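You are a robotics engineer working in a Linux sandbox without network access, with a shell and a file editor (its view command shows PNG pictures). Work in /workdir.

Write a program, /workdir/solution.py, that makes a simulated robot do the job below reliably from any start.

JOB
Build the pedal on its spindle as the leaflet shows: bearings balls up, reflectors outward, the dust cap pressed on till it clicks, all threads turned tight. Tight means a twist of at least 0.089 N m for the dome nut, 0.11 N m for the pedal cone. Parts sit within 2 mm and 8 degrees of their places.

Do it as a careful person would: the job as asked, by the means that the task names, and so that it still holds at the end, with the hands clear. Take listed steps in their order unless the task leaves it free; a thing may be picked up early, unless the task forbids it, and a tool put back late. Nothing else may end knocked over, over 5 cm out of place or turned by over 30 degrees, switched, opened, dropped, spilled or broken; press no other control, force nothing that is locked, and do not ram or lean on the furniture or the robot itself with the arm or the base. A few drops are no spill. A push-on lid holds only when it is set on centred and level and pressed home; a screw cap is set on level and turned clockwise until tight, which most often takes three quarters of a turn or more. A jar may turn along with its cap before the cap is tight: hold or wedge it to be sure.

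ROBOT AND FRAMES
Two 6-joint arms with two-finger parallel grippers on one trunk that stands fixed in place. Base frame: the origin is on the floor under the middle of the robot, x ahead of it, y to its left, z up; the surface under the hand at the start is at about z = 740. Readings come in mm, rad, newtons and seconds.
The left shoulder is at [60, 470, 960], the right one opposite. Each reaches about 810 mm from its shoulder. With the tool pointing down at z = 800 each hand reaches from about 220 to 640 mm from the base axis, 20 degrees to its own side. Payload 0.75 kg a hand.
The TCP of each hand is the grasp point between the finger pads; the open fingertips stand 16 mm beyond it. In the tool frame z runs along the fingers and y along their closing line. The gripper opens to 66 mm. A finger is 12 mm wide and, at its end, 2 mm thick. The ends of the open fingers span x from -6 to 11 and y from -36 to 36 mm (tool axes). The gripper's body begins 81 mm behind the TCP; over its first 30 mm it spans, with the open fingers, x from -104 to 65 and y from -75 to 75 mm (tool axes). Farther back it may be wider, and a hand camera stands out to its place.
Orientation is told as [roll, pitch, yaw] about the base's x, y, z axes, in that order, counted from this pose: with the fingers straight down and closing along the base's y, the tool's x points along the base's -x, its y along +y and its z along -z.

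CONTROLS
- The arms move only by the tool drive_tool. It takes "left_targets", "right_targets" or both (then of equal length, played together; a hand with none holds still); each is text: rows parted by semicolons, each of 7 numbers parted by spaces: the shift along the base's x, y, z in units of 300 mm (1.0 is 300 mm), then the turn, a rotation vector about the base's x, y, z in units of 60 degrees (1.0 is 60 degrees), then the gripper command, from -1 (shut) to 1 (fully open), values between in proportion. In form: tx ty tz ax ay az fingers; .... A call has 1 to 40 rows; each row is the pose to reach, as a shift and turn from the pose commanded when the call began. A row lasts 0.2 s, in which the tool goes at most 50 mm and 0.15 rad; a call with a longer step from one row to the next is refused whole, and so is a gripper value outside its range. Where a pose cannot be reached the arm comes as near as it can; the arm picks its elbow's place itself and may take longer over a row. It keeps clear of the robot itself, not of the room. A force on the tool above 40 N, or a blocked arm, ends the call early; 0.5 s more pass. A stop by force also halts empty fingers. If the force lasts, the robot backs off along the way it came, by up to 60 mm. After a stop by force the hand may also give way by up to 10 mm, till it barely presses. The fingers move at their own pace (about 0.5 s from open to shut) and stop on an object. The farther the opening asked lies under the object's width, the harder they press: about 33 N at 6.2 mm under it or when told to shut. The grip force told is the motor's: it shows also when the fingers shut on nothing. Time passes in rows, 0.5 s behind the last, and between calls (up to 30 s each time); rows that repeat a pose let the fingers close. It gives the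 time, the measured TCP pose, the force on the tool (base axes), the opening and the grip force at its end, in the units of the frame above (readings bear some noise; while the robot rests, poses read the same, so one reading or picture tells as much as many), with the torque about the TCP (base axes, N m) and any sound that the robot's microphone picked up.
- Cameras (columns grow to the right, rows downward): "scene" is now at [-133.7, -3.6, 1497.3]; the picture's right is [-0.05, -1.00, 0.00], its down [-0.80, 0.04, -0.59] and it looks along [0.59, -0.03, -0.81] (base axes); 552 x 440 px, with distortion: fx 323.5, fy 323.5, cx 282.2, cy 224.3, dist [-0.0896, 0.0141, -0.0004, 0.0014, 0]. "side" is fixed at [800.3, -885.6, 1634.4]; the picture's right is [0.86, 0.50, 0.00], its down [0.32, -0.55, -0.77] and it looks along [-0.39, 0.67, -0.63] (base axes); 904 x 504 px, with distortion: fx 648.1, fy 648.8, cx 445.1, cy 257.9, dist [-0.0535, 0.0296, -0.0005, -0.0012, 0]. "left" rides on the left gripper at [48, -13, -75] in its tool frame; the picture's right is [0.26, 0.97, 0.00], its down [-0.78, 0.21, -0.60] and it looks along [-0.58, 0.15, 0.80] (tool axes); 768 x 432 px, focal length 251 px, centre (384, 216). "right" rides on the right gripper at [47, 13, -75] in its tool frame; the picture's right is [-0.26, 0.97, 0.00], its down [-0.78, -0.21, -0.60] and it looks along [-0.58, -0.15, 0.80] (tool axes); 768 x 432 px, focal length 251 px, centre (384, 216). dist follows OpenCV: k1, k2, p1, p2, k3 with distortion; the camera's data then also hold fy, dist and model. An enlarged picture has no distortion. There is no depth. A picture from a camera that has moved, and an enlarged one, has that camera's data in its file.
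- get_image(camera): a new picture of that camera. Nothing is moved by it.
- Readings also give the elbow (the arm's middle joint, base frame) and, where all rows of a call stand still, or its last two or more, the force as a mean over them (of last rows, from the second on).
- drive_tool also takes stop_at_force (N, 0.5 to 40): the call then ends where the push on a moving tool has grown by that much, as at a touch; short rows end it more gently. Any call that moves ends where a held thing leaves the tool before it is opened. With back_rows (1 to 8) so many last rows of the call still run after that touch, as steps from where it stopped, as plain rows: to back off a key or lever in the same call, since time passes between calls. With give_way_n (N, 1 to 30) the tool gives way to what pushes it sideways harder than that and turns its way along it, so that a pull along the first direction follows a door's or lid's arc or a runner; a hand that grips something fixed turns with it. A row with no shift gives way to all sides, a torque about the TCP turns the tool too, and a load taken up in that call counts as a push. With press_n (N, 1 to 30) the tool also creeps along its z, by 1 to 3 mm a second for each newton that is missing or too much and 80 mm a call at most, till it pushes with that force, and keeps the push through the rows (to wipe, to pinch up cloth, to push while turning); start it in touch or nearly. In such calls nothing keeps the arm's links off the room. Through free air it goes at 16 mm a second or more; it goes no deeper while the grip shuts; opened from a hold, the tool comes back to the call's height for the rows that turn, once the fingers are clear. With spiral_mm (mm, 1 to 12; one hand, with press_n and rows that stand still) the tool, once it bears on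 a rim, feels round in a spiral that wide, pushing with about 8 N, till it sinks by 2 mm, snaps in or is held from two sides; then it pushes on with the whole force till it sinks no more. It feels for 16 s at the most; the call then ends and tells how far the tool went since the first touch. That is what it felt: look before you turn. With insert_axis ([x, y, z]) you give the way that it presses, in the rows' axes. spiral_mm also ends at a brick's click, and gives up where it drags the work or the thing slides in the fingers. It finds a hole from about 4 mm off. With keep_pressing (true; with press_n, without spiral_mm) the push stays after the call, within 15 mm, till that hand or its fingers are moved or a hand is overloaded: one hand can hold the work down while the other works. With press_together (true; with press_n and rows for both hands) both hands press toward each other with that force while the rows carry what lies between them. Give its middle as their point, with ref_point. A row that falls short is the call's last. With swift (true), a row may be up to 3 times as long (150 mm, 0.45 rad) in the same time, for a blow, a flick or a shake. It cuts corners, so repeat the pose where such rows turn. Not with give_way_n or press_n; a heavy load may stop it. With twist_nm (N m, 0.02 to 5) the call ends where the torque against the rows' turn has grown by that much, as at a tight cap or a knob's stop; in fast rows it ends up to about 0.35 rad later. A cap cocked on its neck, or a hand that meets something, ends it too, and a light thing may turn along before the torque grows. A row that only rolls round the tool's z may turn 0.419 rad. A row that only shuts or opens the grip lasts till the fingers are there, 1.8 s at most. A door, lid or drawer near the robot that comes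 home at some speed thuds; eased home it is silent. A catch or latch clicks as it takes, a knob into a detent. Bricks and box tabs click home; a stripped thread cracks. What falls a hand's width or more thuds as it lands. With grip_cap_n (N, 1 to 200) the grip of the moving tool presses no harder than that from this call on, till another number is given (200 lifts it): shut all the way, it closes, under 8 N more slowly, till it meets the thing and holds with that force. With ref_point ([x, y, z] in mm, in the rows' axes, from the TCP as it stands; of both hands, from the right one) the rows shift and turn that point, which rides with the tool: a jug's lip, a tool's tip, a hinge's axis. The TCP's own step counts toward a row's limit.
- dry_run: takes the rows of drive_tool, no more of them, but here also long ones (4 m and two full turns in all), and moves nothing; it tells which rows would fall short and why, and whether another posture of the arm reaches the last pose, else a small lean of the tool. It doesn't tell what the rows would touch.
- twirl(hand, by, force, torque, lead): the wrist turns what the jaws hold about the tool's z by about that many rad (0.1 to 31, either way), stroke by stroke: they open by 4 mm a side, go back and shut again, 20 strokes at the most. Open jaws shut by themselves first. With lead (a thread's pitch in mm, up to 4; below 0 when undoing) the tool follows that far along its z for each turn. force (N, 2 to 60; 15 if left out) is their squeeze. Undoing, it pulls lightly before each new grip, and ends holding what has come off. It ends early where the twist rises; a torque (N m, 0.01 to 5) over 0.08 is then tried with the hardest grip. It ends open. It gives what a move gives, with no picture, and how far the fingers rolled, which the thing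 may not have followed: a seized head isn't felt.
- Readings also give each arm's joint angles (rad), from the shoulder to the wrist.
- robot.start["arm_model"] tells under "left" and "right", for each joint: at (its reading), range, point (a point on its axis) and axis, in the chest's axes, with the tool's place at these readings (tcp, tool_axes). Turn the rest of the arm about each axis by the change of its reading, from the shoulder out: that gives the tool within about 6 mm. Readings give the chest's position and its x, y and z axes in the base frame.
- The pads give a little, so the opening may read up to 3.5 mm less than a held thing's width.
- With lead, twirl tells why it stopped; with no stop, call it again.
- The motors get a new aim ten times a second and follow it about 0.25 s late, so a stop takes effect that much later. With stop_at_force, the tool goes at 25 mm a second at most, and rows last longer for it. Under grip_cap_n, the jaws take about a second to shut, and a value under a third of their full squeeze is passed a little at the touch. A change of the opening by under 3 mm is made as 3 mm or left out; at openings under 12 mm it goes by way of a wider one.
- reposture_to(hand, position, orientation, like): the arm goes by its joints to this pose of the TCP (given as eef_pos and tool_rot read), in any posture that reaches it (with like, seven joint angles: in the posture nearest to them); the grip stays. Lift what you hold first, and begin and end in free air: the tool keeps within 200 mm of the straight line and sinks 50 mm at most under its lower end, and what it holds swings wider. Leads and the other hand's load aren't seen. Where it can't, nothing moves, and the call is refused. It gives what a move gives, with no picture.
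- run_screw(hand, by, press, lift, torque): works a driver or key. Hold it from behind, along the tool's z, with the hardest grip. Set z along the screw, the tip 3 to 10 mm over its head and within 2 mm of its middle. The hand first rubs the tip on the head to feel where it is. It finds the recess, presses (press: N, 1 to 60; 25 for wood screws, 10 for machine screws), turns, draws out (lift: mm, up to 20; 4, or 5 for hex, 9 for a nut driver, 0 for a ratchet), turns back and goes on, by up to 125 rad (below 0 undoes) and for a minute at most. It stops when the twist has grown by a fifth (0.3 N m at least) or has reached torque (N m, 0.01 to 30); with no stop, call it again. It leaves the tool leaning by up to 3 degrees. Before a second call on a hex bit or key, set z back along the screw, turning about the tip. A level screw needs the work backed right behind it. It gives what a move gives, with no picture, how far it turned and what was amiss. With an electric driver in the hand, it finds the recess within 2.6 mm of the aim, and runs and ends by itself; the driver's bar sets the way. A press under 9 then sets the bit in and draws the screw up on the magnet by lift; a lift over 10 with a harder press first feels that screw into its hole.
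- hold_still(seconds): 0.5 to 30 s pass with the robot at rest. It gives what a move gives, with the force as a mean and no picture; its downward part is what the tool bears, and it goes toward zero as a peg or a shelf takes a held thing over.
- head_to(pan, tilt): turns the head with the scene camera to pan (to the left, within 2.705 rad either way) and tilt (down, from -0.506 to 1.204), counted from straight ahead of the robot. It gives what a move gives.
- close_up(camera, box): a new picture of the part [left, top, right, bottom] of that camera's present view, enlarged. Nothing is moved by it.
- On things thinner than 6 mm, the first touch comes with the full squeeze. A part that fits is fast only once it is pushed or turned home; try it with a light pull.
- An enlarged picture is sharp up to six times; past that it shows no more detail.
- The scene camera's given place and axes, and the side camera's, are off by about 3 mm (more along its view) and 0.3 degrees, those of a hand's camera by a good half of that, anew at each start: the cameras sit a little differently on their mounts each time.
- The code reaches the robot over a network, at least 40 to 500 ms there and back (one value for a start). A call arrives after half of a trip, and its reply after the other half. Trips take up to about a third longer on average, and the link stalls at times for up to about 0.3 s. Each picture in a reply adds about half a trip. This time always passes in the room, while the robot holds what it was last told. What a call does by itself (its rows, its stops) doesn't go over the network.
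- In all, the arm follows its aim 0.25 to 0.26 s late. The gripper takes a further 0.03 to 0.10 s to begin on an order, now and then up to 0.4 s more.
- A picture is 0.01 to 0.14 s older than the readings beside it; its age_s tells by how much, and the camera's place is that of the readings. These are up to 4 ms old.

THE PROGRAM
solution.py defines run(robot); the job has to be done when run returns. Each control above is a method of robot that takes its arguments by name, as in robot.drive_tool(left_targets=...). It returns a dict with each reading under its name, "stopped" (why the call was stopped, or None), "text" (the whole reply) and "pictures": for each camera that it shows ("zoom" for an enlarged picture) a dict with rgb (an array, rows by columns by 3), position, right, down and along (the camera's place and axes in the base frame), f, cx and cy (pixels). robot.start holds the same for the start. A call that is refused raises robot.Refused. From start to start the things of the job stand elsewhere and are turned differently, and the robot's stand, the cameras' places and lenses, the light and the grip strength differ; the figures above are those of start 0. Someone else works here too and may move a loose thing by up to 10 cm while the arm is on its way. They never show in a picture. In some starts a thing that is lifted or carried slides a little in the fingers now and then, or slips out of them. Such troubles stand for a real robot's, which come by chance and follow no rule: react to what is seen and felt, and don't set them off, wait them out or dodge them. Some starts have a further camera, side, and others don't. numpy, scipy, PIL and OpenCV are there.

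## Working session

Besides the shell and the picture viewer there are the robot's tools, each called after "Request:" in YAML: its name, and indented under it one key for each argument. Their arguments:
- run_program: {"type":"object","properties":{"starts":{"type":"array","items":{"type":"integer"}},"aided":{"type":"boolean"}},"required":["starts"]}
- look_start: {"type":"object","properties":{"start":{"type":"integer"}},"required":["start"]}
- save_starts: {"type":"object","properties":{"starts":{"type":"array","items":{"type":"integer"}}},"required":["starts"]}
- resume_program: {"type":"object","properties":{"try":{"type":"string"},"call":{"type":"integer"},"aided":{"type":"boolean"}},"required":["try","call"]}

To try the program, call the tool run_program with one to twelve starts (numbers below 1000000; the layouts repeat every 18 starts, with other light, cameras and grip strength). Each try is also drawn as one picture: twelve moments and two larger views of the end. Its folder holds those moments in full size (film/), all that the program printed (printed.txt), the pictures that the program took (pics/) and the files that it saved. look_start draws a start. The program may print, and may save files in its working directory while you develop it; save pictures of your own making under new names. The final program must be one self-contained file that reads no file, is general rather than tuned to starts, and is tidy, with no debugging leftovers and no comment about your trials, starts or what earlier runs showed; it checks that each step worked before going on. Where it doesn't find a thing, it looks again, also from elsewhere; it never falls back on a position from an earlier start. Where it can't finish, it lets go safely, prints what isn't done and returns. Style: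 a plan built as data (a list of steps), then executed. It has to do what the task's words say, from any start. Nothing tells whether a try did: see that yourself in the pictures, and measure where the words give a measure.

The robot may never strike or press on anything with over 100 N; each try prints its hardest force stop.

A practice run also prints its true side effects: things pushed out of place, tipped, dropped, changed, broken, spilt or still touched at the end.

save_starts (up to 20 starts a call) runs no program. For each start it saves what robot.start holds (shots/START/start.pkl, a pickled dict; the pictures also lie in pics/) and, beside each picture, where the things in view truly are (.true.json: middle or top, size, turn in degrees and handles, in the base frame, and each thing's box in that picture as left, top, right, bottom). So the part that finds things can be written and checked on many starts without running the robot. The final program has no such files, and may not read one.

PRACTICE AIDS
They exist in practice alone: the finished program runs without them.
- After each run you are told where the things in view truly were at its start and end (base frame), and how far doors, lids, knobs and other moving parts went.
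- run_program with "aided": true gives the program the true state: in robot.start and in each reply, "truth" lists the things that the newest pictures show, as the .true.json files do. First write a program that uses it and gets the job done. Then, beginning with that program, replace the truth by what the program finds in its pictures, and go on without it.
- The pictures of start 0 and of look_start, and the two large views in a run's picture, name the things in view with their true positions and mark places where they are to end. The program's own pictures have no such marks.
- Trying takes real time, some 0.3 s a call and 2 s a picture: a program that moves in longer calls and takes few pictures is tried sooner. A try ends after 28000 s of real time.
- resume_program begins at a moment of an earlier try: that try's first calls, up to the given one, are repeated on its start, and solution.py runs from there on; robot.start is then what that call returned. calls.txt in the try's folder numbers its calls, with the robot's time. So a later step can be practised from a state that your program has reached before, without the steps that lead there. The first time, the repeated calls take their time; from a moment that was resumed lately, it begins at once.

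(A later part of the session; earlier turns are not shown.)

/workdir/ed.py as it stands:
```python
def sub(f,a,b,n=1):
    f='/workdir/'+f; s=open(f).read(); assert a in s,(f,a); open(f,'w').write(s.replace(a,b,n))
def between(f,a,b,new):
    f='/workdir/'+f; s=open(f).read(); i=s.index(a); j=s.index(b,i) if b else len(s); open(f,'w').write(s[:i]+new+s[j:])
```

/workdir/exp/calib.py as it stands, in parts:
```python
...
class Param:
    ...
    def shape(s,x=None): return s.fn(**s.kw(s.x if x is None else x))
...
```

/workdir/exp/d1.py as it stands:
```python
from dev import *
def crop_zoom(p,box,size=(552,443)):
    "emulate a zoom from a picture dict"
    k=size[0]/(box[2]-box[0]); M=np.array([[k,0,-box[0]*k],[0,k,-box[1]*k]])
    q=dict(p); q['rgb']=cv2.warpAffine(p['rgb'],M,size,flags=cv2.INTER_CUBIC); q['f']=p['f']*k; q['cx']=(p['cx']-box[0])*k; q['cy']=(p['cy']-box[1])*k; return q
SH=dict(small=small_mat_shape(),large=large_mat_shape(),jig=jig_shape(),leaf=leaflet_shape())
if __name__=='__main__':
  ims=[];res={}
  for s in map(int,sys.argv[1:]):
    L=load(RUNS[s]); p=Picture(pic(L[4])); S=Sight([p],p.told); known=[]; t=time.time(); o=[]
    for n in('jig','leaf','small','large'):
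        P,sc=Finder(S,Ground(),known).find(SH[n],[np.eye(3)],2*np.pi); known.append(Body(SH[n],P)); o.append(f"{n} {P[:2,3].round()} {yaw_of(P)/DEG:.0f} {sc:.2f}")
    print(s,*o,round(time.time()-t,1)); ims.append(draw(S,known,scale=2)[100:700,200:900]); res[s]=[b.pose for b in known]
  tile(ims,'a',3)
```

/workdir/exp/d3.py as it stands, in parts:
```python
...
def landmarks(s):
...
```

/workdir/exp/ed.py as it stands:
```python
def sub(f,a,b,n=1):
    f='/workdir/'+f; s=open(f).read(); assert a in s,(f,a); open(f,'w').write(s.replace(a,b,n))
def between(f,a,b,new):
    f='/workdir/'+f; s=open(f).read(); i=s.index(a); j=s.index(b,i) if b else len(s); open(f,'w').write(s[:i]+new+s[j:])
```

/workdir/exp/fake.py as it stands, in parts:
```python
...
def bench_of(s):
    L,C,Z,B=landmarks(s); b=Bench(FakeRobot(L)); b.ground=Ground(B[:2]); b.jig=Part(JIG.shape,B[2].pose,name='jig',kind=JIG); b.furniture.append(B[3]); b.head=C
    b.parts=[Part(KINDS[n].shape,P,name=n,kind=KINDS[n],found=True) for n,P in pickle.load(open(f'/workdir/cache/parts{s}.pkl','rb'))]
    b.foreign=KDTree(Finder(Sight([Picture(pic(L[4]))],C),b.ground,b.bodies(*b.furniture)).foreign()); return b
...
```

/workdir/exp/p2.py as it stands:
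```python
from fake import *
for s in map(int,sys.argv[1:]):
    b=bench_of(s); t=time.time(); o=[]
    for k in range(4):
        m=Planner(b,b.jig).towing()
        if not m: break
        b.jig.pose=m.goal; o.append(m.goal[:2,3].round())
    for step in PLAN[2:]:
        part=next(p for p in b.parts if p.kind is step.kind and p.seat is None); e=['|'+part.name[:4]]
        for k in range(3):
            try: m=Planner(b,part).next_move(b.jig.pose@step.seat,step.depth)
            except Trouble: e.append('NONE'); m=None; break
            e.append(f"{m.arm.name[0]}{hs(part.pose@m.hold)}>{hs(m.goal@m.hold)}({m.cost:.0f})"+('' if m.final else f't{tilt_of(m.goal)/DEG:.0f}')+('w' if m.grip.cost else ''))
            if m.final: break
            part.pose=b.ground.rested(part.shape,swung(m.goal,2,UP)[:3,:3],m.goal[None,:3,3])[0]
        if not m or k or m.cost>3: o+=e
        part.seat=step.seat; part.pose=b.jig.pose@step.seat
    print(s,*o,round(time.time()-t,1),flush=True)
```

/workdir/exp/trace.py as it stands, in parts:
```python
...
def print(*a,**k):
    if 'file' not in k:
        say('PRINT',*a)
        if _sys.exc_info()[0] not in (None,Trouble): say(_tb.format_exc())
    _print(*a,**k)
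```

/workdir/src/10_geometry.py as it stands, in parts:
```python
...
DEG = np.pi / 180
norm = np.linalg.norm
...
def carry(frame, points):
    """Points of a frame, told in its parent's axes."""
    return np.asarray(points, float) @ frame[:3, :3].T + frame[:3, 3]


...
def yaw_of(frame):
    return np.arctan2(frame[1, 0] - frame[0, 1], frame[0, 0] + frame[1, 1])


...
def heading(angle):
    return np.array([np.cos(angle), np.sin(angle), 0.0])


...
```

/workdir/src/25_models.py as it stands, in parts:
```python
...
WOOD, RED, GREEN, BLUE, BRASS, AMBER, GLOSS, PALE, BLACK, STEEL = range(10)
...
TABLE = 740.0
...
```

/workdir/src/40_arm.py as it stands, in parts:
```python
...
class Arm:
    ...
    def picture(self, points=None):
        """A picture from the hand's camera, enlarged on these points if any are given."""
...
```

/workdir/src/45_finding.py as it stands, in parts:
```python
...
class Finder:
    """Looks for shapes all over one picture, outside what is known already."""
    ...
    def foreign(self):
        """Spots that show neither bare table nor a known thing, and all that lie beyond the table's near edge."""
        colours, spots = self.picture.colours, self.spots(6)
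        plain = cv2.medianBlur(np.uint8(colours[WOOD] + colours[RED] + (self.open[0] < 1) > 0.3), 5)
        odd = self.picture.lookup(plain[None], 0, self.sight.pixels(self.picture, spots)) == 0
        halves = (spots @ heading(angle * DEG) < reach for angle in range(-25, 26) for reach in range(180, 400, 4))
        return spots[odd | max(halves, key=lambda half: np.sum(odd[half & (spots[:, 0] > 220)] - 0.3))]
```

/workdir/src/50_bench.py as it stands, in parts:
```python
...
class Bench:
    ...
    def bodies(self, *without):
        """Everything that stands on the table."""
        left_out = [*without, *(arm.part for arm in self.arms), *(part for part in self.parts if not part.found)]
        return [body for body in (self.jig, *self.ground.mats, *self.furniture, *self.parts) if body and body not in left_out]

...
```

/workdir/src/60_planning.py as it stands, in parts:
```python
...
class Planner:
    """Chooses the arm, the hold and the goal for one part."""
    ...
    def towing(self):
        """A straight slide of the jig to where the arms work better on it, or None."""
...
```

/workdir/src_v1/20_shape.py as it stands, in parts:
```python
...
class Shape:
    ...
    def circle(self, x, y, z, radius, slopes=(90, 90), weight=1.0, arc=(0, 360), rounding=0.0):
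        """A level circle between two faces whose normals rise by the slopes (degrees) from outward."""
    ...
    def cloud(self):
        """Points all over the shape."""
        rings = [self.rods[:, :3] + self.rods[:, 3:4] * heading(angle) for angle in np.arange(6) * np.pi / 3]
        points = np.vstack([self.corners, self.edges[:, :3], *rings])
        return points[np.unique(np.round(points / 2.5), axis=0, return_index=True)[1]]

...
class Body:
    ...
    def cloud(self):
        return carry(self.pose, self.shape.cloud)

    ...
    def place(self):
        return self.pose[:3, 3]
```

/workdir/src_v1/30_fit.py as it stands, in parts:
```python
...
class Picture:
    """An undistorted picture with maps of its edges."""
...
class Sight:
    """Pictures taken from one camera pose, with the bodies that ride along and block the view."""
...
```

```bash
cd /workdir && cat src/25_models.py; cat exp/fake.py; cat exp/off.py
```

```text
# ---------------------------------------------------------------- the kit

WOOD, RED, GREEN, BLUE, BRASS, AMBER, GLOSS, PALE, BLACK, STEEL = range(10)
# Log brightness, red over green and green over blue against the table's wood; then how far each strays.
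MATERIALS = np.array([
    [0.00, 0.00, 0.00, 0.30, 0.05, 0.05], [-0.38, 0.45, -0.15, 0.35, 0.10, 0.08],
    [-0.40, -0.30, -0.14, 0.35, 0.08, 0.07], [-0.26, -0.59, -0.70, 0.40, 0.20, 0.20],
    [-0.50, 0.24, 0.35, 0.45, 0.16, 0.25], [-0.55, 0.41, 0.75, 0.40, 0.13, 0.25],
    [-0.10, 0.30, 0.50, 0.45, 0.19, 0.60], [0.00, -0.09, -0.19, 0.45, 0.08, 0.06],
    [-1.25, -0.07, -0.20, 0.55, 0.12, 0.10], [-0.35, -0.03, -0.15, 0.50, 0.11, 0.07]], np.float32)
TABLE = 740.0
MAT = np.array([249.6, 189.6, 9.0])
STUD_OFFSET = 32.0
THREAD_PITCH = 1.0


def mat_shape(pegs, stands):
    """A mat with its pegs (x, y, radius, height) and stands (x, y, length, width, height), about the middle of its top."""
    shape = Shape(7.0).prism(rectangle(0, 0, *MAT[:2]), -MAT[2], 0, 1.0, (0.3, 0, 1)).coat(RED, 120)
    for x, y, radius, height in pegs:
        shape.lathe(x, y, [(radius, 0), (radius, height - 0.8), (radius - 0.8, height)], (0.15, 0.2, 0))
    for *outline, height in stands:
        shape.prism(rectangle(*outline), 0, height, 0, (0.3, 0, 0.5))
    return shape


def small_mat_shape():
    pegs = [(-92, -3, 2.5, 5), (-42, -3, 2.5, 5), (80, -3, 3.6, 5.5), (-60, 57, 11, 3.7)]
    shape = mat_shape(pegs, [(45, 55, 10, 19, 12), (93, 55, 10, 19, 12)])
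    for x, y, radius in ((-92, -62, 8), (-35, -62, 8), (20, -3, 8), (25, -62, 5), (80, -62, 5)):
        shape.drum(x, y, 0, 8, radius).drum(x, y, 8, 11, radius / 2)
    return shape.ring_patch(-92, -62, 11.3, 9, BLUE, count=30)


def large_mat_shape():
    pegs = [(28, -45, 2.6, 15.5), (92, -45, 2.6, 15.5), (40, 55, 4.5, 15.5)]
    shape = mat_shape(pegs, [(-62, 55, 80, 25.5, 10)]).solid(rectangle(-66, -45, 80, 25.5), 0, 10)
    return shape.ring_patch(-86, -45, 13, 6, PALE).ring_patch(-46, -45, 13, 6, PALE)


def platform_shape():
    """The front of the robot's own platform."""
    return Shape(12.0).prism(rectangle(83, 0, 200, 1300), 780, 834)


def leaflet_shape(width=408.0, length=303.0, lean=30.0):
    """A board that leans back toward +x from the middle of its foot."""
    corners = np.array([(0, y, z + length / 2) for y, z in rectangle(0, 0, width, length)]) @ ry(lean * DEG).T
    shape, front = Shape(10.0).hull(np.vstack([corners, corners * (1, 1.07, 1) + (4, 0, 0)])), ry(lean * DEG) @ (-1, 0, 0)
    for a, b in zip(corners, np.roll(corners, 1, 0)):
        shape.line(a, b, front, front)
    return shape.coat(PALE, 200)


def jig_shape(length=130.0, width=96.0, height=21.8, label=(-39.0, 62.5, 11.3), cradle=(32.0, 12.0, 40.2), bed=42.0, lip=(3.6, 46.7),
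              collar=(10.6, 33.7), shaft=(4.95, 115.0), tip=(4.0, 2.95, 129.0)):
    shape = Shape(4.0).prism(rectangle(0, 0, length, width), 0, height, 1.5, (0.2, 0.5, 1)).coat(GREEN, 100)
    shape.prism(rectangle(0, *label), height, height, 0, (0, 0, 1), solid=False)
    shape.patch([(x, label[0], height) for x in (-28, -25, -22, 22, 25, 28)], UP, PALE)
    for x in (-cradle[0], cradle[0]):
        shape.prism(rectangle(x, 0, *cradle[1:]), height, bed, 0.8, (0.3, 0.7, 1))
        for side in (-1, 1):
            shape.prism(rectangle(x, side * (cradle[2] - lip[0]) / 2, cradle[1], lip[0]), bed - 1, lip[1], 0.8, (0, 0.3, 0.7))
    shape.lathe(0, 0, [(collar[0], collar[1] - 3.5), collar], (0, 1.5))
    return shape.lathe(0, 0, [(shaft[0], collar[1]), shaft, (tip[0], shaft[1] + 1), (tip[0], tip[2] - 1), tip[1:]], (0.5, 0, 0, 0.5, 1))


def seal_shape(radius=12.0, hole=5.3, height=3.0, bevel=0.4):
    shape = Shape(2.0).lathe(0, 0, [(radius - bevel, 0), (radius, bevel), (radius, height - bevel), (radius - bevel, height)], (0, 1, 1, 0.3))
    return shape.circle(0, 0, height - bevel + 0.3, hole).ring_patch(0, 0, height, 9, BLUE)


def bearing_shape(radius=10.43, hole=5.2, cage=3.65):
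    shape = Shape(2.0).lathe(0, 0, [(radius, 0), (radius, cage)], (0.7, 1))
    return shape.circle(0, 0, cage, hole, weight=1.5).ring_patch(0, 0, cage / 2, radius, BRASS, 0).ring_patch(0, 0, cage, radius - 0.5, BRASS)


def washer_shape(radius=7.96, hole=3.39, height=1.6):
    return Shape(1.5).lathe(0, 0, [(radius, 0), (radius, height)], (0.1, 1)).circle(0, 0, height, hole).ring_patch(0, 0, height, 5.7, PALE)


def nut_shape(corner=7.55, hexagon=7.95, dome=6.22, centre=7.7):
    shape = Shape(1.5).prism(polygon(0, 0, corner, 6, np.pi / 6), 0, hexagon, 0, (0.7, 0.5, 1)).ring_patch(0, 0, centre + 0.77 * dome, 0.64 * dome, BRASS, 50)
    shape.ring_patch(0, 0, hexagon / 2, 0.87 * corner, BRASS, 0, 6)
    return shape.ball(0, 0, centre, dome, hexagon).drum(0, 0, hexagon, centre + 0.5 * dome, 0.87 * dome).drum(0, 0, hexagon, centre + 0.85 * dome, 0.55 * dome)


def cone_shape(radius=10.7, face=10.25, hole=4.28, height=9.2, bevel=0.67):
    shape = Shape(1.8).lathe(0, 0, [(face, 0), (radius, bevel), (radius, height - bevel), (face, height)], (0.6, 1, 1, 0.6))
    shape.circle(0, 0, height, hole, weight=2).circle(0, 0, 0, hole, (-90, -90), 2)
    return shape.ring_patch(0, 0, height, 7.2, STEEL).ring_patch(0, 0, 0, 7.2, STEEL, -90).ring_patch(0, 0, height / 2, radius, STEEL, 0, 24)


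def cap_shape(radius=14.74, face=12.76, side=17.0, height=19.0):
    shape = Shape(2.0).lathe(0, 0, [(radius, 0), (radius, side), (face, height)], (0.7, 1, 0.7))
    return shape.ring_patch(0, 0, height, 9, BLACK).ring_patch(0, 0, side / 2, radius, BLACK, 0)


def barrel_shape(radius=8.94, hole=5.4, height=66.0, bevel=0.45, mouth=0.8):
    shape = Shape(2.0).lathe(0, 0, [(radius, 0), (radius, height - bevel), (radius - bevel, height)], (0.7, 2, 0))
    shape.solids.pop()
    return shape.circle(0, 0, height - mouth, hole, weight=2).ring_patch(0, 0, height, 7.3, PALE)


def block_shape(back=-11.0, front=13.9, width=24.0, height=66.0, hole=3.34, slot=(7.07, 12.0, 14.1), mouth=9.6):
    """Its origin is under the hole, and its slot faces +x."""
    w, (floor, lip, s), m = width / 2, slot, mouth / 2
    half = [(back, -w), (front, -w), (front, -m), (lip, -m), (lip, -s / 2), (floor, -s / 2)]
    shape = Shape(2.0).prism(rectangle((back + front) / 2, 0, front - back, width), 0, height, 0, (1.5, 0.3, 0)).coat(BLACK)
    shape.solids.clear()
    shape.solid(rectangle((back + floor) / 2, 0, floor - back, width), 0, height)
    for side in (-1, 1):
        shape.solid(rectangle((back + front) / 2, side * (w + s / 2) / 2, front - back, w - s / 2), 0, height)
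        shape.solid(rectangle((lip + front) / 2, side * (w + m) / 2, front - lip, w - m), 0, height)
    shape.prism(half + [(x, -y) for x, y in half[::-1]], height, height, 0, (0, 0, 1.3), solid=False)
    return shape.circle(0, 0, height, hole, weight=1.5)


def reflector_shape(thickness=3.85, width=12.7, height=60.0):
    shape, across = Shape(2.0).prism(rectangle(0, 0, thickness, width), 0, height, 0, (2.5, 0.4, 2)).coat(AMBER), range(-4, 5, 2)
    return shape.patch([(0, y, 0) for y in across], -UP, GLOSS).patch([(0, y, height) for y in across], UP, GLOSS)


def strip_shape(straight, radius, thickness, hole):
    """The round-ended strip of both end plates."""
    shape = Shape(2.5)
    for z, slopes, up in ((0, (-90, 0), -UP), (thickness, (0, 90), UP)):
        for side in (-1, 1):
            shape.line((-straight, side * radius, z), (straight, side * radius, z), (0, side, 0), up, weight=1 if z else 0.3)
            shape.circle(side * straight, 0, z, radius, slopes, 1 if z else 0.3, (-90 * side, -90 * side + 180))
        shape.circle(0, 0, z, hole, (slopes[0] + slopes[1],) * 2, 1.5)
    ends = [[side * straight, 0] + radius * heading(a - side * np.pi / 2)[:2] for side in (1, -1) for a in np.linspace(0, np.pi, 7)]
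    return shape.solid(ends, 0, thickness).coat(STEEL)


def studded_plate_shape(straight=31.9, radius=15.7, thickness=3.0, hole=5.26, offset=32.0, stud=2.95, face=2.0, height=80.6, tab=(32.0, 13.7, 14.0, 2.0, 6.5)):
    shape = strip_shape(straight, radius, thickness, hole)
    for side in (-1, 1):
        shape.lathe(side * offset, 0, [(stud, thickness), (stud, height - 0.8), (face, height)], (0.3, 0.5, 0.7))
        for z in (20, 45, 70):
            shape.ring_patch(side * offset, 0, z, stud, STEEL, 0, 8)
        for edge in (-1, 1):
            shape.prism(rectangle(side * tab[0], edge * tab[1], *tab[2:4]), thickness, tab[4], 0, (0, 0, 0.3))
    return shape


def outer_plate_shape(straight=31.9, radius=15.7, thickness=3.0, hole=5.26, offset=32.0, eye=3.25, cup=(12.6, 11.0, 6.7)):
    shape = strip_shape(straight, radius, thickness, hole)
    for side in (-1, 1):
        shape.circle(side * offset, 0, thickness, eye, weight=1.5)
    outside, inside = (polygon(0, 0, reach, 8) for reach in (cup[0] + 0.5, cup[1] + 0.8))
    for k in range(8):
        shape.solid([outside[k - 1], outside[k], inside[k], inside[k - 1]], thickness, 8.0)
    return shape.circle(0, 0, cup[2], cup[0], weight=0.4).circle(0, 0, cup[2], cup[1], weight=0.4).circle(0, 0, thickness, cup[0], (0, 0), 0.4)


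def finger_shape(side):
    """One finger in the tool's axes, as it stands when the gripper is shut."""
    def spots(*rows):
        return np.array(rows, float) * [1, side, 1]

    end = spots((-1.25, -0.13, 16.6), (8.6, -0.03, 17.05), (8.6, 2.4, 16.0), (-1.25, 2.0, 16.0))
    knee = spots((-22.45, 5.76, -43), (20.55, 5.76, -43), (20.55, 27.8, -43), (-22.45, 27.8, -43))
    root = spots(*itertools.product((-26, 30), (7, 30), (-53, -82)))
    shape = Shape(1.5).hull(np.vstack([end, knee])).hull(np.vstack([knee, root])).line(end[0], end[1], -UP, weight=3)
    for k in (0, 2):
        shape.line(end[k], 0.4 * end[k] + 0.6 * knee[k], -UP)
    return shape


def gripper_shape():
    """The gripper without its fingers, in the tool's axes: rail, housing, camera, wrist and palm."""
    shape = Shape(10.0)
    for x0, x1, width, low, high in ((-38, 38, 150, -111, -81), (-106, 0, 52, -165, -81), (36, 66, 50, -100, -71), (-30, 30, 74, -230, -111), (-22, 22, 44, -81, -77)):
        shape.solid(rectangle((x0 + x1) / 2, 0, x1 - x0, width), low, high)
    return shape


@dataclass(eq=False)
class Grip:
    """A way to hold a part, told in its own axes."""
    point: tuple            # where the pads meet it
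    width: float
    slack: float            # how much less deep will do
    period: float = 0.0     # the fingers close along y turned by the phase and any number of periods; 0 is any turn
    phase: float = 0.0
    cost: float = 0.0
    fits: bool = True       # whether the part can go on the pedal when held so


@dataclass(eq=False)
class Kind:
    name: str
    shape: Shape
    grips: list
    period: float = 0.0         # the turn after which it looks the same; 0 if it is round
    sides: tuple = ()           # how it can lie other than upright
    tip: float = 40 * DEG       # from this tilt it falls upright
    reversible: bool = False    # whether both ends look alike
    threaded: bool = False
    tight: bool = False         # whether it must be pressed home
    squeeze: float = 9.0        # how far under its width the fingers are told to shut
    drop: float = 8.0           # how far above its seat it may be let go
    top: tuple = None           # the height at which the fingertips press it home, and their opening

    @property
    def radius(self):
        return norm(self.shape.corners[:, :2], axis=1).max()


WHOLE, HALF, QUARTER, SIXTH = 2 * np.pi, np.pi, np.pi / 2, np.pi / 3
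JIG = Kind("jig", jig_shape(), [Grip((0, 0, 28.5), 21.2, 0.0)], HALF)
SEAL = Kind("seal", seal_shape(), [Grip((0, 0, 1.5), 24.0, 3.5)], reversible=True, drop=-3, top=(3.0, 13.5))
BEARING = Kind("bearing", bearing_shape(), [Grip((0, 0, 2.0), 20.9, 3.0)], tight=True, top=(5.2, 13.0))
STUDDED_PLATE = Kind("studded plate", studded_plate_shape(), [Grip((0, 0, 1.5), 31.4, 3.5, HALF, cost=3.0)] + [
    Grip((x, 0, 62.0), 5.9, 3.0, HALF, QUARTER) for x in (-STUD_OFFSET, STUD_OFFSET)], HALF, (rx(99 * DEG),), 28 * DEG, top=(3.0, 16.0))
BARREL = Kind("barrel", barrel_shape(), [Grip((0, 0, 55.0), 17.9, 3.0)], 0, (rx(QUARTER),), 0, True, squeeze=3.5, top=(66.0, 13.0))
BLOCK = Kind("tread block", block_shape(), [Grip((0, 0, 55.0), 24.0, 3.0, HALF), Grip((1.45, 0, 55.0), 24.9, 3.0, HALF, QUARTER, 1.0, False)],
             WHOLE, tuple(rx(QUARTER) @ rz(k * QUARTER) for k in range(4)), 0, squeeze=3.5, top=(66.0, 14.0))
REFLECTOR = Kind("reflector", reflector_shape(), [Grip((0, 0, 53.0), 12.7, 3.0, HALF), Grip((0, 0, 53.0), 3.85, 3.0, HALF, QUARTER, 2.0)], HALF, (ry(QUARTER),), 0, True, squeeze=3.5, drop=17, top=(60.0, 3.0))
OUTER_PLATE = Kind("outer plate", outer_plate_shape(), [Grip((0, 0, 1.5), 31.4, 3.5, HALF)], HALF, top=(8.0, 22.0))
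WASHER = Kind("washer", washer_shape(), [Grip((0, 0, 1.6), 15.9, 3.0)], reversible=True, top=(1.6, 9.5))
NUT = Kind("dome nut", nut_shape(), [Grip((0, 0, 6.4), 13.1, 1.5, SIXTH, QUARTER)], SIXTH, (ry(QUARTER),), 25 * DEG, threaded=True)
CONE = Kind("cone", cone_shape(), [Grip((0, 0, 6.0), 21.4, 2.0)], 0, (rx(QUARTER),), reversible=True, threaded=True)
CAP = Kind("dust cap", cap_shape(), [Grip((0, 0, 9.0), 29.5, 3.0)], squeeze=4.5, top=(19.0, 12.5))

# What each mat holds, the most striking first, with the places of the posts that some parts are kept on.
KIT = [
    (large_mat_shape(), [(BLOCK, []), (BLOCK, []), (OUTER_PLATE, [(-66, -45, 10)]), (STUDDED_PLATE, []), (BARREL, [])]),
    (small_mat_shape(), [(REFLECTOR, [(45, 55, 0)]), (REFLECTOR, [(93, 55, 0)]), (SEAL, [(-92, -62, 8.3)]),
                         (BEARING, [(-35, -62, 8.3)]), (BEARING, [(20, -3, 8.3)]), (WASHER, [(25, -62, 8.8)]),
                         (WASHER, [(80, -62, 8.8)]), (CAP, []), (NUT, []), (NUT, []), (CONE, [])])]


@dataclass(eq=False)
class Part(Body):
    kind: Kind = None
    perches: list = field(default_factory=list)
    found: bool = False
    seat: np.ndarray = None     # its pose on the jig, once it is fitted
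    inverted: bool = False      # whether the end that counts as its top has proved to be its bottom

    def swap_ends(self):
        middle = pose(self.shape.bounds[0])
        self.pose = self.pose @ middle @ pose(axes=ry(HALF)) @ inverse(middle)

    def adopt(self, body):
        """Takes over a fitted body's pose. Of two like ends the upper one counts as the top, else the one that did."""
        top = UP if abs(body.pose[2, 2]) > 0.3 else self.pose[:3, 2]
        self.pose, self.spread, self.support, self.found = body.pose, body.spread, body.support, True
        if self.kind.reversible and body.pose[:3, 2] @ top < 0:
            self.swap_ends()


"offline bench from the survey logs"
from d3 import *
class FakeRobot:
    def __init__(s,L): s.start={**L[0],'pictures':{k:pic(L[0],k) for k in L[0]['pics']}}
KINDS={k.name:k for k in (SEAL,BEARING,STUDDED_PLATE,BARREL,BLOCK,REFLECTOR,OUTER_PLATE,WASHER,NUT,CONE,CAP)}
def bench_of(s):
    L,C,Z,B=landmarks(s); b=Bench(FakeRobot(L)); b.ground=Ground(B[:2]); b.jig=Part(JIG.shape,B[2].pose,name='jig',kind=JIG); b.furniture.append(B[3]); b.head=C
    b.parts=[Part(KINDS[n].shape,P,name=n,kind=KINDS[n],found=True) for n,P in pickle.load(open(f'/workdir/cache/parts{s}.pkl','rb'))]
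    b.foreign=KDTree(Finder(Sight([Picture(pic(L[4]))],C),b.ground,b.bodies(*b.furniture)).foreign()); return b
def hs(h): return f"{np.degrees(np.arccos(min(1,-h[2,2])))*(1 if h[2,0]<=0 else -1):.0f}"
"offline access to the dumps with the current src"
import sys; sys.path.insert(0,'/workdir/exp')
exec(open('/workdir/exp/dev.py').read())
from rp import Replay
K6=np.array([1,1,1,57.3,57.3,57.3])
_OBJ={n:v for n,v in list(globals().items()) if isinstance(v,Kind)}; _OBJ.update({n+'.s':v.shape for n,v in list(_OBJ.items())}); _OBJ.update({f'mat{i}':k[0] for i,k in enumerate(KIT)})
_R={}
def undump(path):
    if not path.startswith('/'): path='/workdir/dumps/'+path
    run=path.split('/')[-2]; n=int(os.path.basename(path)[:4])
    if run not in _R: _R.clear(); _R[run]=Replay(run)
    robot=_R[run]; robot.n=n
    class U(pickle.Unpickler):
        def persistent_load(s,n): return robot if n=='robot' else _OBJ.get(n) or globals()[n]
    w,a,k=U(open(path,'rb')).load()
    return w,a,k,robot
def truth(robot,word,n=None):
    n=n or robot.n
    for m in range(n,-1,-1):
        t=[t for t in robot.L.get(m,{}).get('truth',[]) if word in t['name']]
        if t: return m,t
```

```bash
cd /workdir/exp && (timeout 500 python p2.py 1; timeout 500 python p3.py 1)
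```

```text
1 [490. -28.] |seal r30>30(5) |stud l24>30(7)w |barr l-30>-30(3) |trea l40>40(6) |refl r-25>-25(10)t0 l-45>-45(6) |refl r-25>-25(6)t0 l20>20(2) |oute l25>25(3) |dome NONE |dome NONE |cone NONE 9.6
1 |stud l31:24>30(7) |cone NONE 2.4
```

```bash
cd /workdir/exp && grep -E "PLAN|TRACK" ../runs/039_start1/say.txt | cut -c1-170 | head -40; cat > p4.py <<'E'
from fake import *
for s in map(int,sys.argv[1:]):
    b=bench_of(s); print(s,'jig',b.jig.place.round(), round(yaw_of(b.jig.pose)/DEG),end=' ')
    for k in range(6):
        m=Planner(b,b.jig).towing()
        if not m: break
        b.jig.pose=m.goal; print(m.goal[:2,3].round(),end=' ')
    studs=carry(b.jig.pose,[(-32,0,0),(0,0,0),(32,0,0)])
    print([norm((studs-a.linkage.shoulder)[:,:2],axis=1).round() for a in b.arms])
E
python p4.py $(seq 0 17)
```

```text
[13] PLAN jig: left w21.2 pitch30 pick lean30 az-58 put lean30 az-58 at [335 -1 740] final=False cost 1.1 cpu 0.3
[38] TRACK [10 -9 -2] [0 0 0] [0 0 0] jig at [463 -10] -58 [([460.0, -12.0], -58.0)] [0.54, 0.54, 0.54, 0.66, 0.75, 0.72]
[38] PLAN jig: left w21.2 pitch30 pick lean30 az-58 put lean30 az-58 at [333 0 740] final=False cost 0.8 cpu 0.0
[61] TRACK [29 -1 0] [0 0 0] [0 0 0] jig at [399 -6] -59 [([396.0, -8.0], -59.0)] [0.53, 0.53, 0.53, 0.66, 0.75, 0.72]
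[61] PLAN jig: right w21.2 pitch30 pick lean30 az121 put lean30 az121 at [319 4 740] final=False cost 0.6 cpu 0.0
[86] TRACK [10 -10 2] [0 0 0] [0 0 0] jig at [361 -10] -55 [([358.0, -12.0], -55.0)] [0.54, 0.2, 0.29, 0.68, 0.75, 0.72]
[87] PLAN seal: right w24.0 pitch30 pick lean30 az94 put lean30 az110 at [361 -10 774] final=True cost 4.6 cpu 0.7
[162] PLAN bearing: right w20.9 pitch0 pick lean-0 az34 put lean0 az50 at [361 -10 777] final=True cost 1.6 cpu 0.4
[261] PLAN studded plate: left w31.4 pitch25 pick lean19 az-9 put lean25 az-55 at [361 -10 782] final=True cost 2.7 cpu 0.1
[333] PLAN barrel: left w17.9 pitch10 pick lean10 az-30 put lean10 az-55 at [361 -10 785] final=True cost 0.6 cpu 0.2
[389] PLAN tread block: left w24.0 pitch20 pick lean20 az-169 put lean20 az-55 at [379 -36 785] final=True cost 2.1 cpu 0.0
[429] PLAN tread block: left w24.0 pitch0 pick lean-0 az-105 put lean0 az-55 at [343 16 785] final=True cost 0.4 cpu 0.0
[487] PLAN reflector: right w12.7 pitch0 pick lean-0 az74 put lean0 az125 at [384 -44 791] final=True cost 0.4 cpu 0.0
[559] PLAN reflector: right w12.7 pitch-10 pick lean-10 az76 put lean-10 az-55 at [337 24 791] final=True cost 0.9 cpu 0.0
[682] TRACK [0 0 0] [0 0 0] [0 0 0] jig at [361 -10] -55 [([358.0, -12.0], -55.0)] [0.14, 0.15, 0.13, 0.32, 0.58, 0.8]
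[694] TRACK [0 0 0] [0 0 0] [0 0 0] jig at [361 -10] -55 [([358.0, -12.0], -55.0)] [0.14, 0.15, 0.16, 0.32, 0.58, 0.8]
[703] PLAN outer plate: left w31.4 pitch5 pick lean5 az-104 put lean5 az-55 at [361 -10 851] final=True cost 0.5 cpu 0.0
[761] PLAN washer: right w15.9 pitch0 pick lean-0 az34 put lean0 az50 at [379 -36 854] final=True cost 0.2 cpu 0.1
[806] PLAN washer: right w15.9 pitch0 pick lean-0 az34 put lean0 az50 at [343 16 854] final=True cost 0.6 cpu 0.1
[841] PLAN dome nut: right w13.1 pitch0 pick lean0 az43 put lean0 az-175 at [379 -36 856] final=True cost 0.0 cpu 0.0
[960] PLAN dome nut: right w13.1 pitch0 pick lean0 az1 put lean0 az-175 at [343 16 856] final=True cost 0.4 cpu 0.0
[1459] PLAN bearing: right w20.9 pitch0 pick lean-0 az34 put lean0 az50 at [361 -10 855] final=True cost 0.3 cpu 0.1
[1504] PLAN cone: right w21.4 pitch0 pick lean-0 az0 put lean0 az-175 at [361 -10 860] final=True cost 0.2 cpu 0.1
[1607] PLAN dust cap: right w29.5 pitch0 pick lean-0 az30 put lean0 az65 at [361 -10 854] final=True cost 0.4 cpu 0.1
0 jig [372. -66. 740.] -86 [302.   4.] [array([496., 525., 555.]), array([560., 532., 505.])]
1 jig [530. -18. 740.] -59 [490. -28.] [array([627., 658., 690.]), array([625., 617., 610.])]
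2 jig [527. -28. 740.] 70 [307.  -8.] [array([560., 538., 517.]), array([493., 524., 556.])]
3 jig [452. -58. 740.] 179 [332.   2.] [array([559., 541., 525.]), array([561., 545., 530.])]
4 jig [437. -32. 740.] 154 [327.   8.] [array([560., 533., 507.]), array([550., 547., 547.])]
5 jig [474. 121. 740.] -22 [424.  91.] [array([496., 525., 554.]), array([663., 669., 675.])]
6 jig [476. -26. 740.] 21 [326. -16.] [array([551., 554., 559.]), array([502., 527., 552.])]
7 jig [444.  10. 740.] -102 [314. -10.] [array([519., 543., 568.]), array([556., 526., 495.])]
8 jig [390.  23. 740.] -101 [300.  -7.] [array([509., 534., 559.]), array([553., 522., 491.])]
9 jig [427. -53. 740.] -83 [337. -13.] [array([527., 556., 586.]), array([560., 535., 510.])]
10 jig [433.  36. 740.] -171 [323.  -4.] [array([554., 542., 532.]), array([555., 535., 516.])]
11 jig [422.  80. 740.] 149 [array([563., 532., 502.]), array([661., 659., 658.])]
12 jig [366.  26. 740.] -124 [306.  -4.] [array([519., 533., 549.]), array([559., 527., 495.])]
13 jig [455.  -3. 740.] -137 [325. -13.] [array([544., 551., 560.]), array([559., 528., 497.])]
14 jig [480.  61. 740.] 59 [340.  -9.] [array([571., 555., 541.]), array([508., 540., 572.])]
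15 jig [347. 144. 740.] 161 [array([463., 435., 407.]), array([682., 677., 675.])]
16 jig [388. -65. 740.] -143 [298. -25.] [array([544., 549., 556.]), array([534., 505., 476.])]
17 jig [410.  12. 740.] -104 [360. -38.] [array([567., 590., 613.]), array([556., 526., 496.])]
```

```bash
cd /workdir/exp && cat > p5.py <<'E'
from fake import *
s=int(sys.argv[1]); b=bench_of(s)
im=np.full((1000,700,3),255,np.uint8)
def px(p): return (int(p[0]-100),int(500-p[1]))
for p in b.foreign.data: cv2.circle(im,px(p),2,(200,200,200),-1)
for body in b.bodies():
    for p in body.cloud: cv2.circle(im,px(p),1,(0,150,0) if body is b.jig else (0,0,200) if body in b.ground.mats else (0,0,0),-1)
cv2.imwrite('/workdir/v/m.png',cv2.rotate(im,cv2.ROTATE_90_COUNTERCLOCKWISE))
P=Planner(b,b.jig); jig=b.jig
base = jig.cloud[jig.cloud[:, 2] < TABLE + 1][::2, :2]
things = KDTree(np.vstack(P.room.clouds)[:, :2])
for way in ([-195,17],[-195,7],[-195,27],[-195,37],[-150,10]):
    print(way,[round(things.query(base+np.array(way)*f)[0].min()) for f in np.linspace(0,1,17)])
E
python p5.py 1
```

```text
[-195, 17] [25, 27, 29, 31, 33, 34, 32, 31, 29, 28, 26, 25, 23, 22, 20, 24, 31]
[-195, 7] [25, 27, 30, 32, 33, 31, 28, 26, 24, 22, 20, 18, 16, 14, 12, 16, 23]
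[-195, 27] [25, 26, 27, 29, 30, 32, 33, 34, 34, 33, 32, 31, 31, 30, 29, 33, 40]
[-195, 37] [25, 25, 26, 27, 28, 28, 29, 30, 31, 32, 32, 33, 34, 36, 38, 42, 48]
[-150, 10] [25, 26, 28, 30, 31, 33, 33, 32, 30, 29, 28, 26, 25, 24, 23, 21, 20]
```

View /workdir/v/m.png

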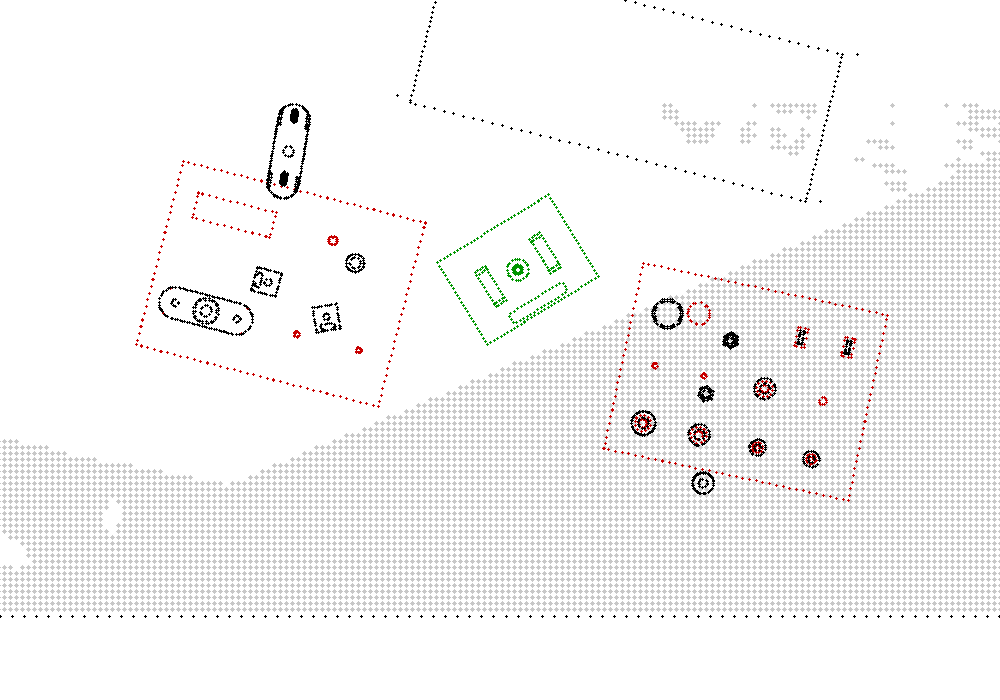

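```bash
cd /workdir/exp && cat d3.py | head -30; cat > p6.py <<'E'
from fake import *
ims=[]
for s in map(int,sys.argv[1:]):
    b=bench_of(s); L,C,Z,B=landmarks(s); f=Finder(Sight([Picture(pic(L[4]))],C),b.ground,b.bodies(*b.furniture))
    colours=f.picture.colours
    plain = cv2.medianBlur(np.uint8(colours[WOOD] + colours[RED] + (f.open[0] < 1) > 0.3), 5)
    im=cv2.cvtColor(f.picture.rgb,cv2.COLOR_RGB2BGR); print(im.shape,plain.shape)
    ims.append(np.hstack([im,cv2.cvtColor(cv2.resize(plain*255,im.shape[1::-1]),cv2.COLOR_GRAY2BGR)]))
w=min(i.shape[1] for i in ims)
cv2.imwrite('/workdir/v/m.png',np.vstack([i[:,:w] for i in ims]))
E
python p6.py 1 17; grep -n "class Picture" -A62 ../src/30_fit.py
```

```text
from d1 import *
I=np.eye(3)
plain=mat_shape([],[])
def landmarks(s):
    f=f'/workdir/cache/lm{s}.pkl'; L=load(RUNS[s]); p=Picture(pic(L[4])); Z=[Picture(pic(L[k])) for k in(5,6,7)]
    if not os.path.exists(f):
        S=Sight([p],p.told); known=[]
        for sh,per in((SH['jig'],HALF),(SH['leaf'],2*np.pi),(plain,HALF),(plain,HALF)):
            known.append(Finder(S,Ground(),known).find(sh,[I],per))
        jig,leaf,*mats=known; mats.sort(key=lambda m:-m.place[1]); out=[]
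        for b,z,shapes in((mats[0],Z[0],('large','small')),(mats[1],Z[1],('large','small')),(jig,Z[2],('jig',))):
            F=Finder(Sight([z],p.told),Ground(),[]); r=[(F.refine(SH[n],b.pose@upright(0,0,0,a),3),n) for n in shapes for a in(0,HALF)]
            r.sort(key=lambda x:-x[0].support); print(r[0][1],[round(float(x[0].support),2) for x in r[:2]],end=' '); out.append(Body(SH[r[0][1]],r[0][0].pose,doubt(5,0,0,2)))
        leaf.spread=doubt(5,0,0,2); S=Sight(Z+[p],p.told,doubt(3,4,.3,.3)); fit([S],out+[leaf],(),(6,4,3,3))
        pickle.dump([S.pose]+[b.pose for b in out+[leaf]],open(f,'wb'))
    C,*P=pickle.load(open(f,'rb'))
    return L,C,Z,[Body(SH[n],q) for n,q in zip(('large','small','jig','leaf'),P)]+[Body(platform_shape(),pose())]
SIDE=[rx(QUARTER)]
KIT=[(1,REFLECTOR,(45,55,0),[ry(QUARTER)]),(1,REFLECTOR,(93,55,0),[ry(QUARTER)]),(1,SEAL,(-92,-62,8.3),[]),(0,BLOCK,None,[]),(0,BLOCK,None,[]),(1,CAP,None,[]),(0,OUTER_PLATE,(-66,-45,10),[]),
(1,BEARING,(-35,-62,8.3),[]),(1,BEARING,(20,-3,8.3),[]),(1,NUT,None,[]),(1,NUT,None,[]),(1,WASHER,(25,-62,8.8),[]),(1,WASHER,(80,-62,8.8),[]),(0,STUDDED_PLATE,None,[rx(99*DEG)]),(0,BARREL,None,SIDE),(1,CONE,None,SIDE)]
if __name__=='__main__':
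  ims=[]
  for s in map(int,sys.argv[2:]):
    L,C,Z,B=landmarks(s); G=Ground(B[:2]); t=time.time(); o=[]; parts=[]
    for m,kind,perch,rests in KIT:
        F=Finder(Sight([Z[m]],C),G,B+parts)
        b=F.find(kind.shape,[I]+rests,kind.period,[B[m].pose@pose(perch)] if perch else []); P,sc=b.pose,b.support
        parts.append(Body(kind.shape,P,name=kind.name)); o.append(f"{kind.name[:2]}{100*sc:.0f}"+('LOW' if perch and norm(P[:3,3]-carry(B[m].pose,perch))>3 else '')+(f"/{tilt_of(P)/DEG:.0f}" if tilt_of(P)>.03 else ''))
        c=carry(P,(0,0,kind.height/2)); T=min([t for t in shot_truth(s) if kind.name.split()[-1] in t['name'] and kind.name[:4] in t['name']],key=lambda t:norm(c-t['centre']),default=None)
        if T and not perch and (norm(c-T['centre'])>14 or abs(tilt_of(P)/DEG-T.get('tilt',0))>8): o[-1]+=f"(BAD {norm(c-T['centre']):.0f} t{T.get('tilt')})" 
(443, 552, 3) (445, 554)
(443, 552, 3) (445, 554)
3:class Picture:
4-    """An undistorted picture with maps of its edges."""
5-
6-    def __init__(self, data):
7-        self.rgb, self.f, self.centre = data["rgb"], data["f"], np.array([data["cx"], data["cy"]])
8-        self.size = np.array(self.rgb.shape[1::-1])
9-        u, _, vt = np.linalg.svd(np.array([data["right"], data["down"], data["along"]]).T)
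10-        self.told = pose(data["position"], u @ vt)
11-        self.light = np.log(self.rgb.astype(np.float32) + 20)
12-        self.tensor = self._tensor(self.light, 1.1)
13-        self.responses = {}
14-
15-    @staticmethod
16-    def _tensor(light, blur):
17-        smooth = cv2.GaussianBlur(light, (0, 0), blur)
18-        gx, gy = (cv2.Sobel(smooth, cv2.CV_32F, i, 1 - i, scale=1 / 8) for i in (1, 0))
19-        return np.dstack([(gx * gx).sum(2), (gx * gy).sum(2), (gy * gy).sum(2)])
20-
21-    @staticmethod
22-    def _strength(tensor, nx, ny):
23-        """The contrast of edges whose normal is near (nx, ny)."""
24-        across = tensor[..., 0] * nx * nx + 2 * tensor[..., 1] * nx * ny + tensor[..., 2] * ny * ny
25-        along = tensor[..., 0] + tensor[..., 2] - across
26-        return np.sqrt(np.maximum(across - 5 * along, 0))
27-
28-    @cached_property
29-    def colours(self):
30-        """For each material, how well each pixel fits it, from 0 to 1; a rim of zeros is added."""
31-        features = self.light @ np.float32([[1 / 3, 1, 0], [1 / 3, -1, 1], [1 / 3, 0, -1]]) - np.float32([5.05, 0.15, 0.25])
32-        wood = features[np.all(abs(features) < (0.7, 0.15, 0.14), axis=2)]
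33-        features -= np.median(np.vstack([wood[::9], np.zeros((500, 3))]), axis=0)
34-        odds = np.array([np.exp(-0.5 * np.sum(((features - m[:3]) / m[3:]) ** 2, 2)) for m in MATERIALS])
35-        rivals = odds[WOOD] + odds[RED] + 0.02
36-        return np.pad([odd / (rivals + odd * (material > RED)) for material, odd in enumerate(odds)], ((0, 0), (1, 1), (1, 1)))
37-
38-    def lookup(self, maps, layers, pixels, shrink=1):
39-        """Values at these pixels in maps that have a rim and may be shrunken."""
40-        spots = np.clip((pixels + 0.5) / shrink + 1, 0, np.array(maps.shape[:0:-1]) - 1).astype(int)
41-        return maps[layers, spots[..., 1], spots[..., 0]]
42-
43-    def project(self, points):
44-        """Pixels of points in the camera's axes."""
45-        return self.f * points[..., :2] / np.maximum(points[..., 2:], 1e-3) + self.centre
46-
47-    def ray(self, pixels):
48-        pixels = np.asarray(pixels, float)
49-        return np.concatenate([(pixels - self.centre) / self.f, np.ones(pixels.shape[:-1] + (1,))], -1)
50-
51-    def shows(self, pixels, margin=3):
52-        return np.all((pixels > margin) & (pixels < self.size - 1 - margin), axis=-1)
53-
54-    def crossings(self, pixels, normals, reach, keep=5):
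55-        """Offsets along the normals, and clearness from 0 to 1, of the best edges near each pixel."""
56-        offsets = np.arange(-reach - 1, reach + 2, dtype=float)
57-        tangents = normals[:, ::-1] * [1, -1]
58-        tensor = 0
59-        for aside in (-2, 0, 2):
60-            spots = (pixels + aside * tangents)[:, None] + offsets[:, None] * normals[:, None]
61-            tensor = tensor + cv2.remap(self.tensor, spots.astype(np.float32), None, cv2.INTER_LINEAR) / 3
62-        profile = self._strength(tensor, normals[:, :1], normals[:, 1:])
63-        before, here, after = profile[:, :-2], profile[:, 1:-1], profile[:, 2:]
64-        clear = np.where((here > before) & (here >= after), here ** 2 / (here ** 2 + 0.03 ** 2), 0)
65-        fine = offsets[1:-1] + np.clip(0.5 * (after - before) / np.maximum(2 * here - before - after, 1e-6), -0.5, 0.5)
```

View /workdir/v/m.png

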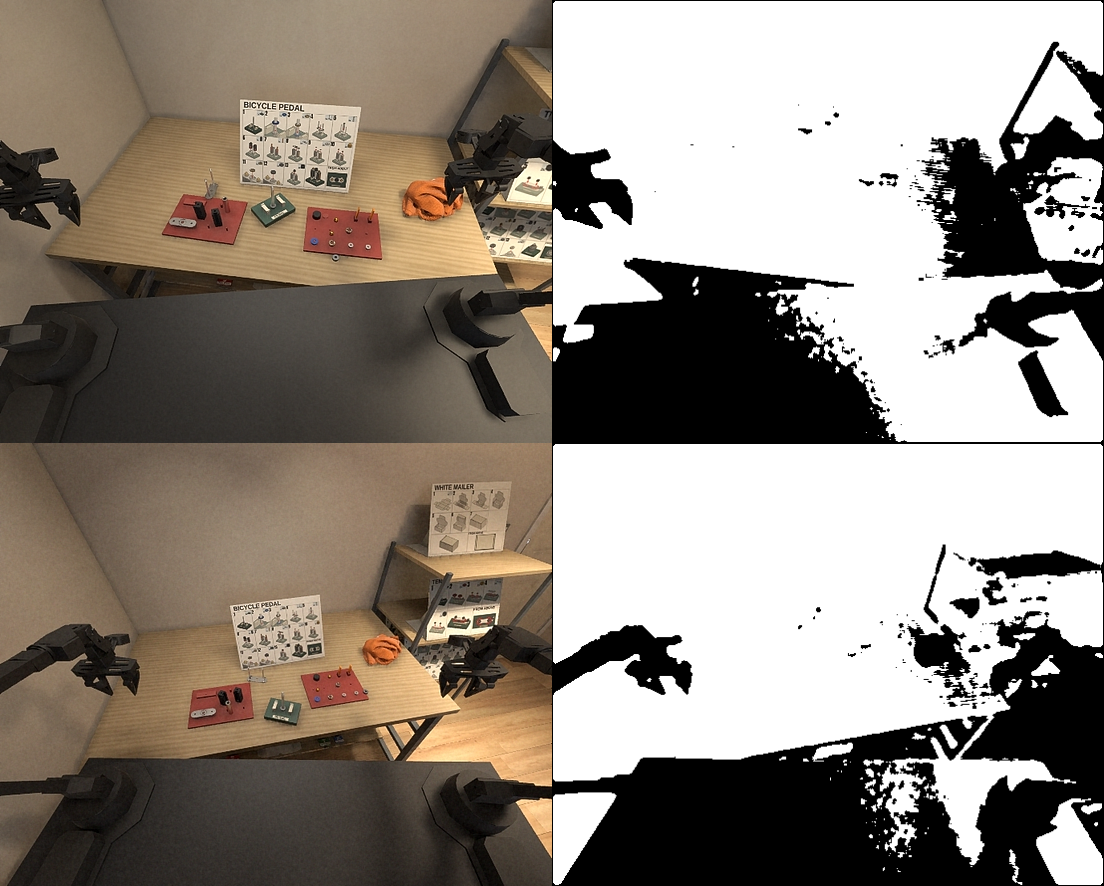

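```bash
cd /workdir && python - <<'E'
from ed import *
sub('src/45_finding.py','''        halves = (spots @ heading(angle * DEG) < reach for angle in range(-25, 26) for reach in range(180, 400, 4))
''','''        standing = np.vstack([body.corners for body in self.known])
        halves = (spots @ way < (standing @ way).min() - margin for way in map(heading, np.arange(-25, 26) * DEG) for margin in range(0, 220, 4))
''',1)
E
cd exp; python p4.py $(seq 0 17)
```

```text
0 jig [372. -66. 740.] -86 [302.   4.] [array([496., 525., 555.]), array([560., 532., 505.])]
1 jig [530. -18. 740.] -59 [320.   2.] [array([504., 536., 567.]), array([556., 539., 524.])]
2 jig [527. -28. 740.] 70 [307.  -8.] [array([560., 538., 517.]), array([493., 524., 556.])]
3 jig [452. -58. 740.] 179 [332.   2.] [array([559., 541., 525.]), array([561., 545., 530.])]
4 jig [437. -32. 740.] 154 [327.   8.] [array([560., 533., 507.]), array([550., 547., 547.])]
5 jig [474. 121. 740.] -22 [424.  91.] [array([496., 525., 554.]), array([663., 669., 675.])]
6 jig [476. -26. 740.] 21 [326. -16.] [array([551., 554., 559.]), array([502., 527., 552.])]
7 jig [444.  10. 740.] -102 [314. -10.] [array([519., 543., 568.]), array([556., 526., 495.])]
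8 jig [390.  23. 740.] -101 [300.  -7.] [array([509., 534., 559.]), array([553., 522., 491.])]
9 jig [427. -53. 740.] -83 [337. -13.] [array([527., 556., 586.]), array([560., 535., 510.])]
10 jig [433.  36. 740.] -171 [323.  -4.] [array([554., 542., 532.]), array([555., 535., 516.])]
11 jig [422.  80. 740.] 149 [array([563., 532., 502.]), array([661., 659., 658.])]
12 jig [366.  26. 740.] -124 [306.  -4.] [array([519., 533., 549.]), array([559., 527., 495.])]
13 jig [455.  -3. 740.] -137 [325. -13.] [array([544., 551., 560.]), array([559., 528., 497.])]
14 jig [480.  61. 740.] 59 [340.  -9.] [array([571., 555., 541.]), array([508., 540., 572.])]
15 jig [347. 144. 740.] 161 [array([463., 435., 407.]), array([682., 677., 675.])]
16 jig [388. -65. 740.] -143 [298. -25.] [array([544., 549., 556.]), array([534., 505., 476.])]
17 jig [410.  12. 740.] -104 [360. -38.] [array([567., 590., 613.]), array([556., 526., 496.])]
```

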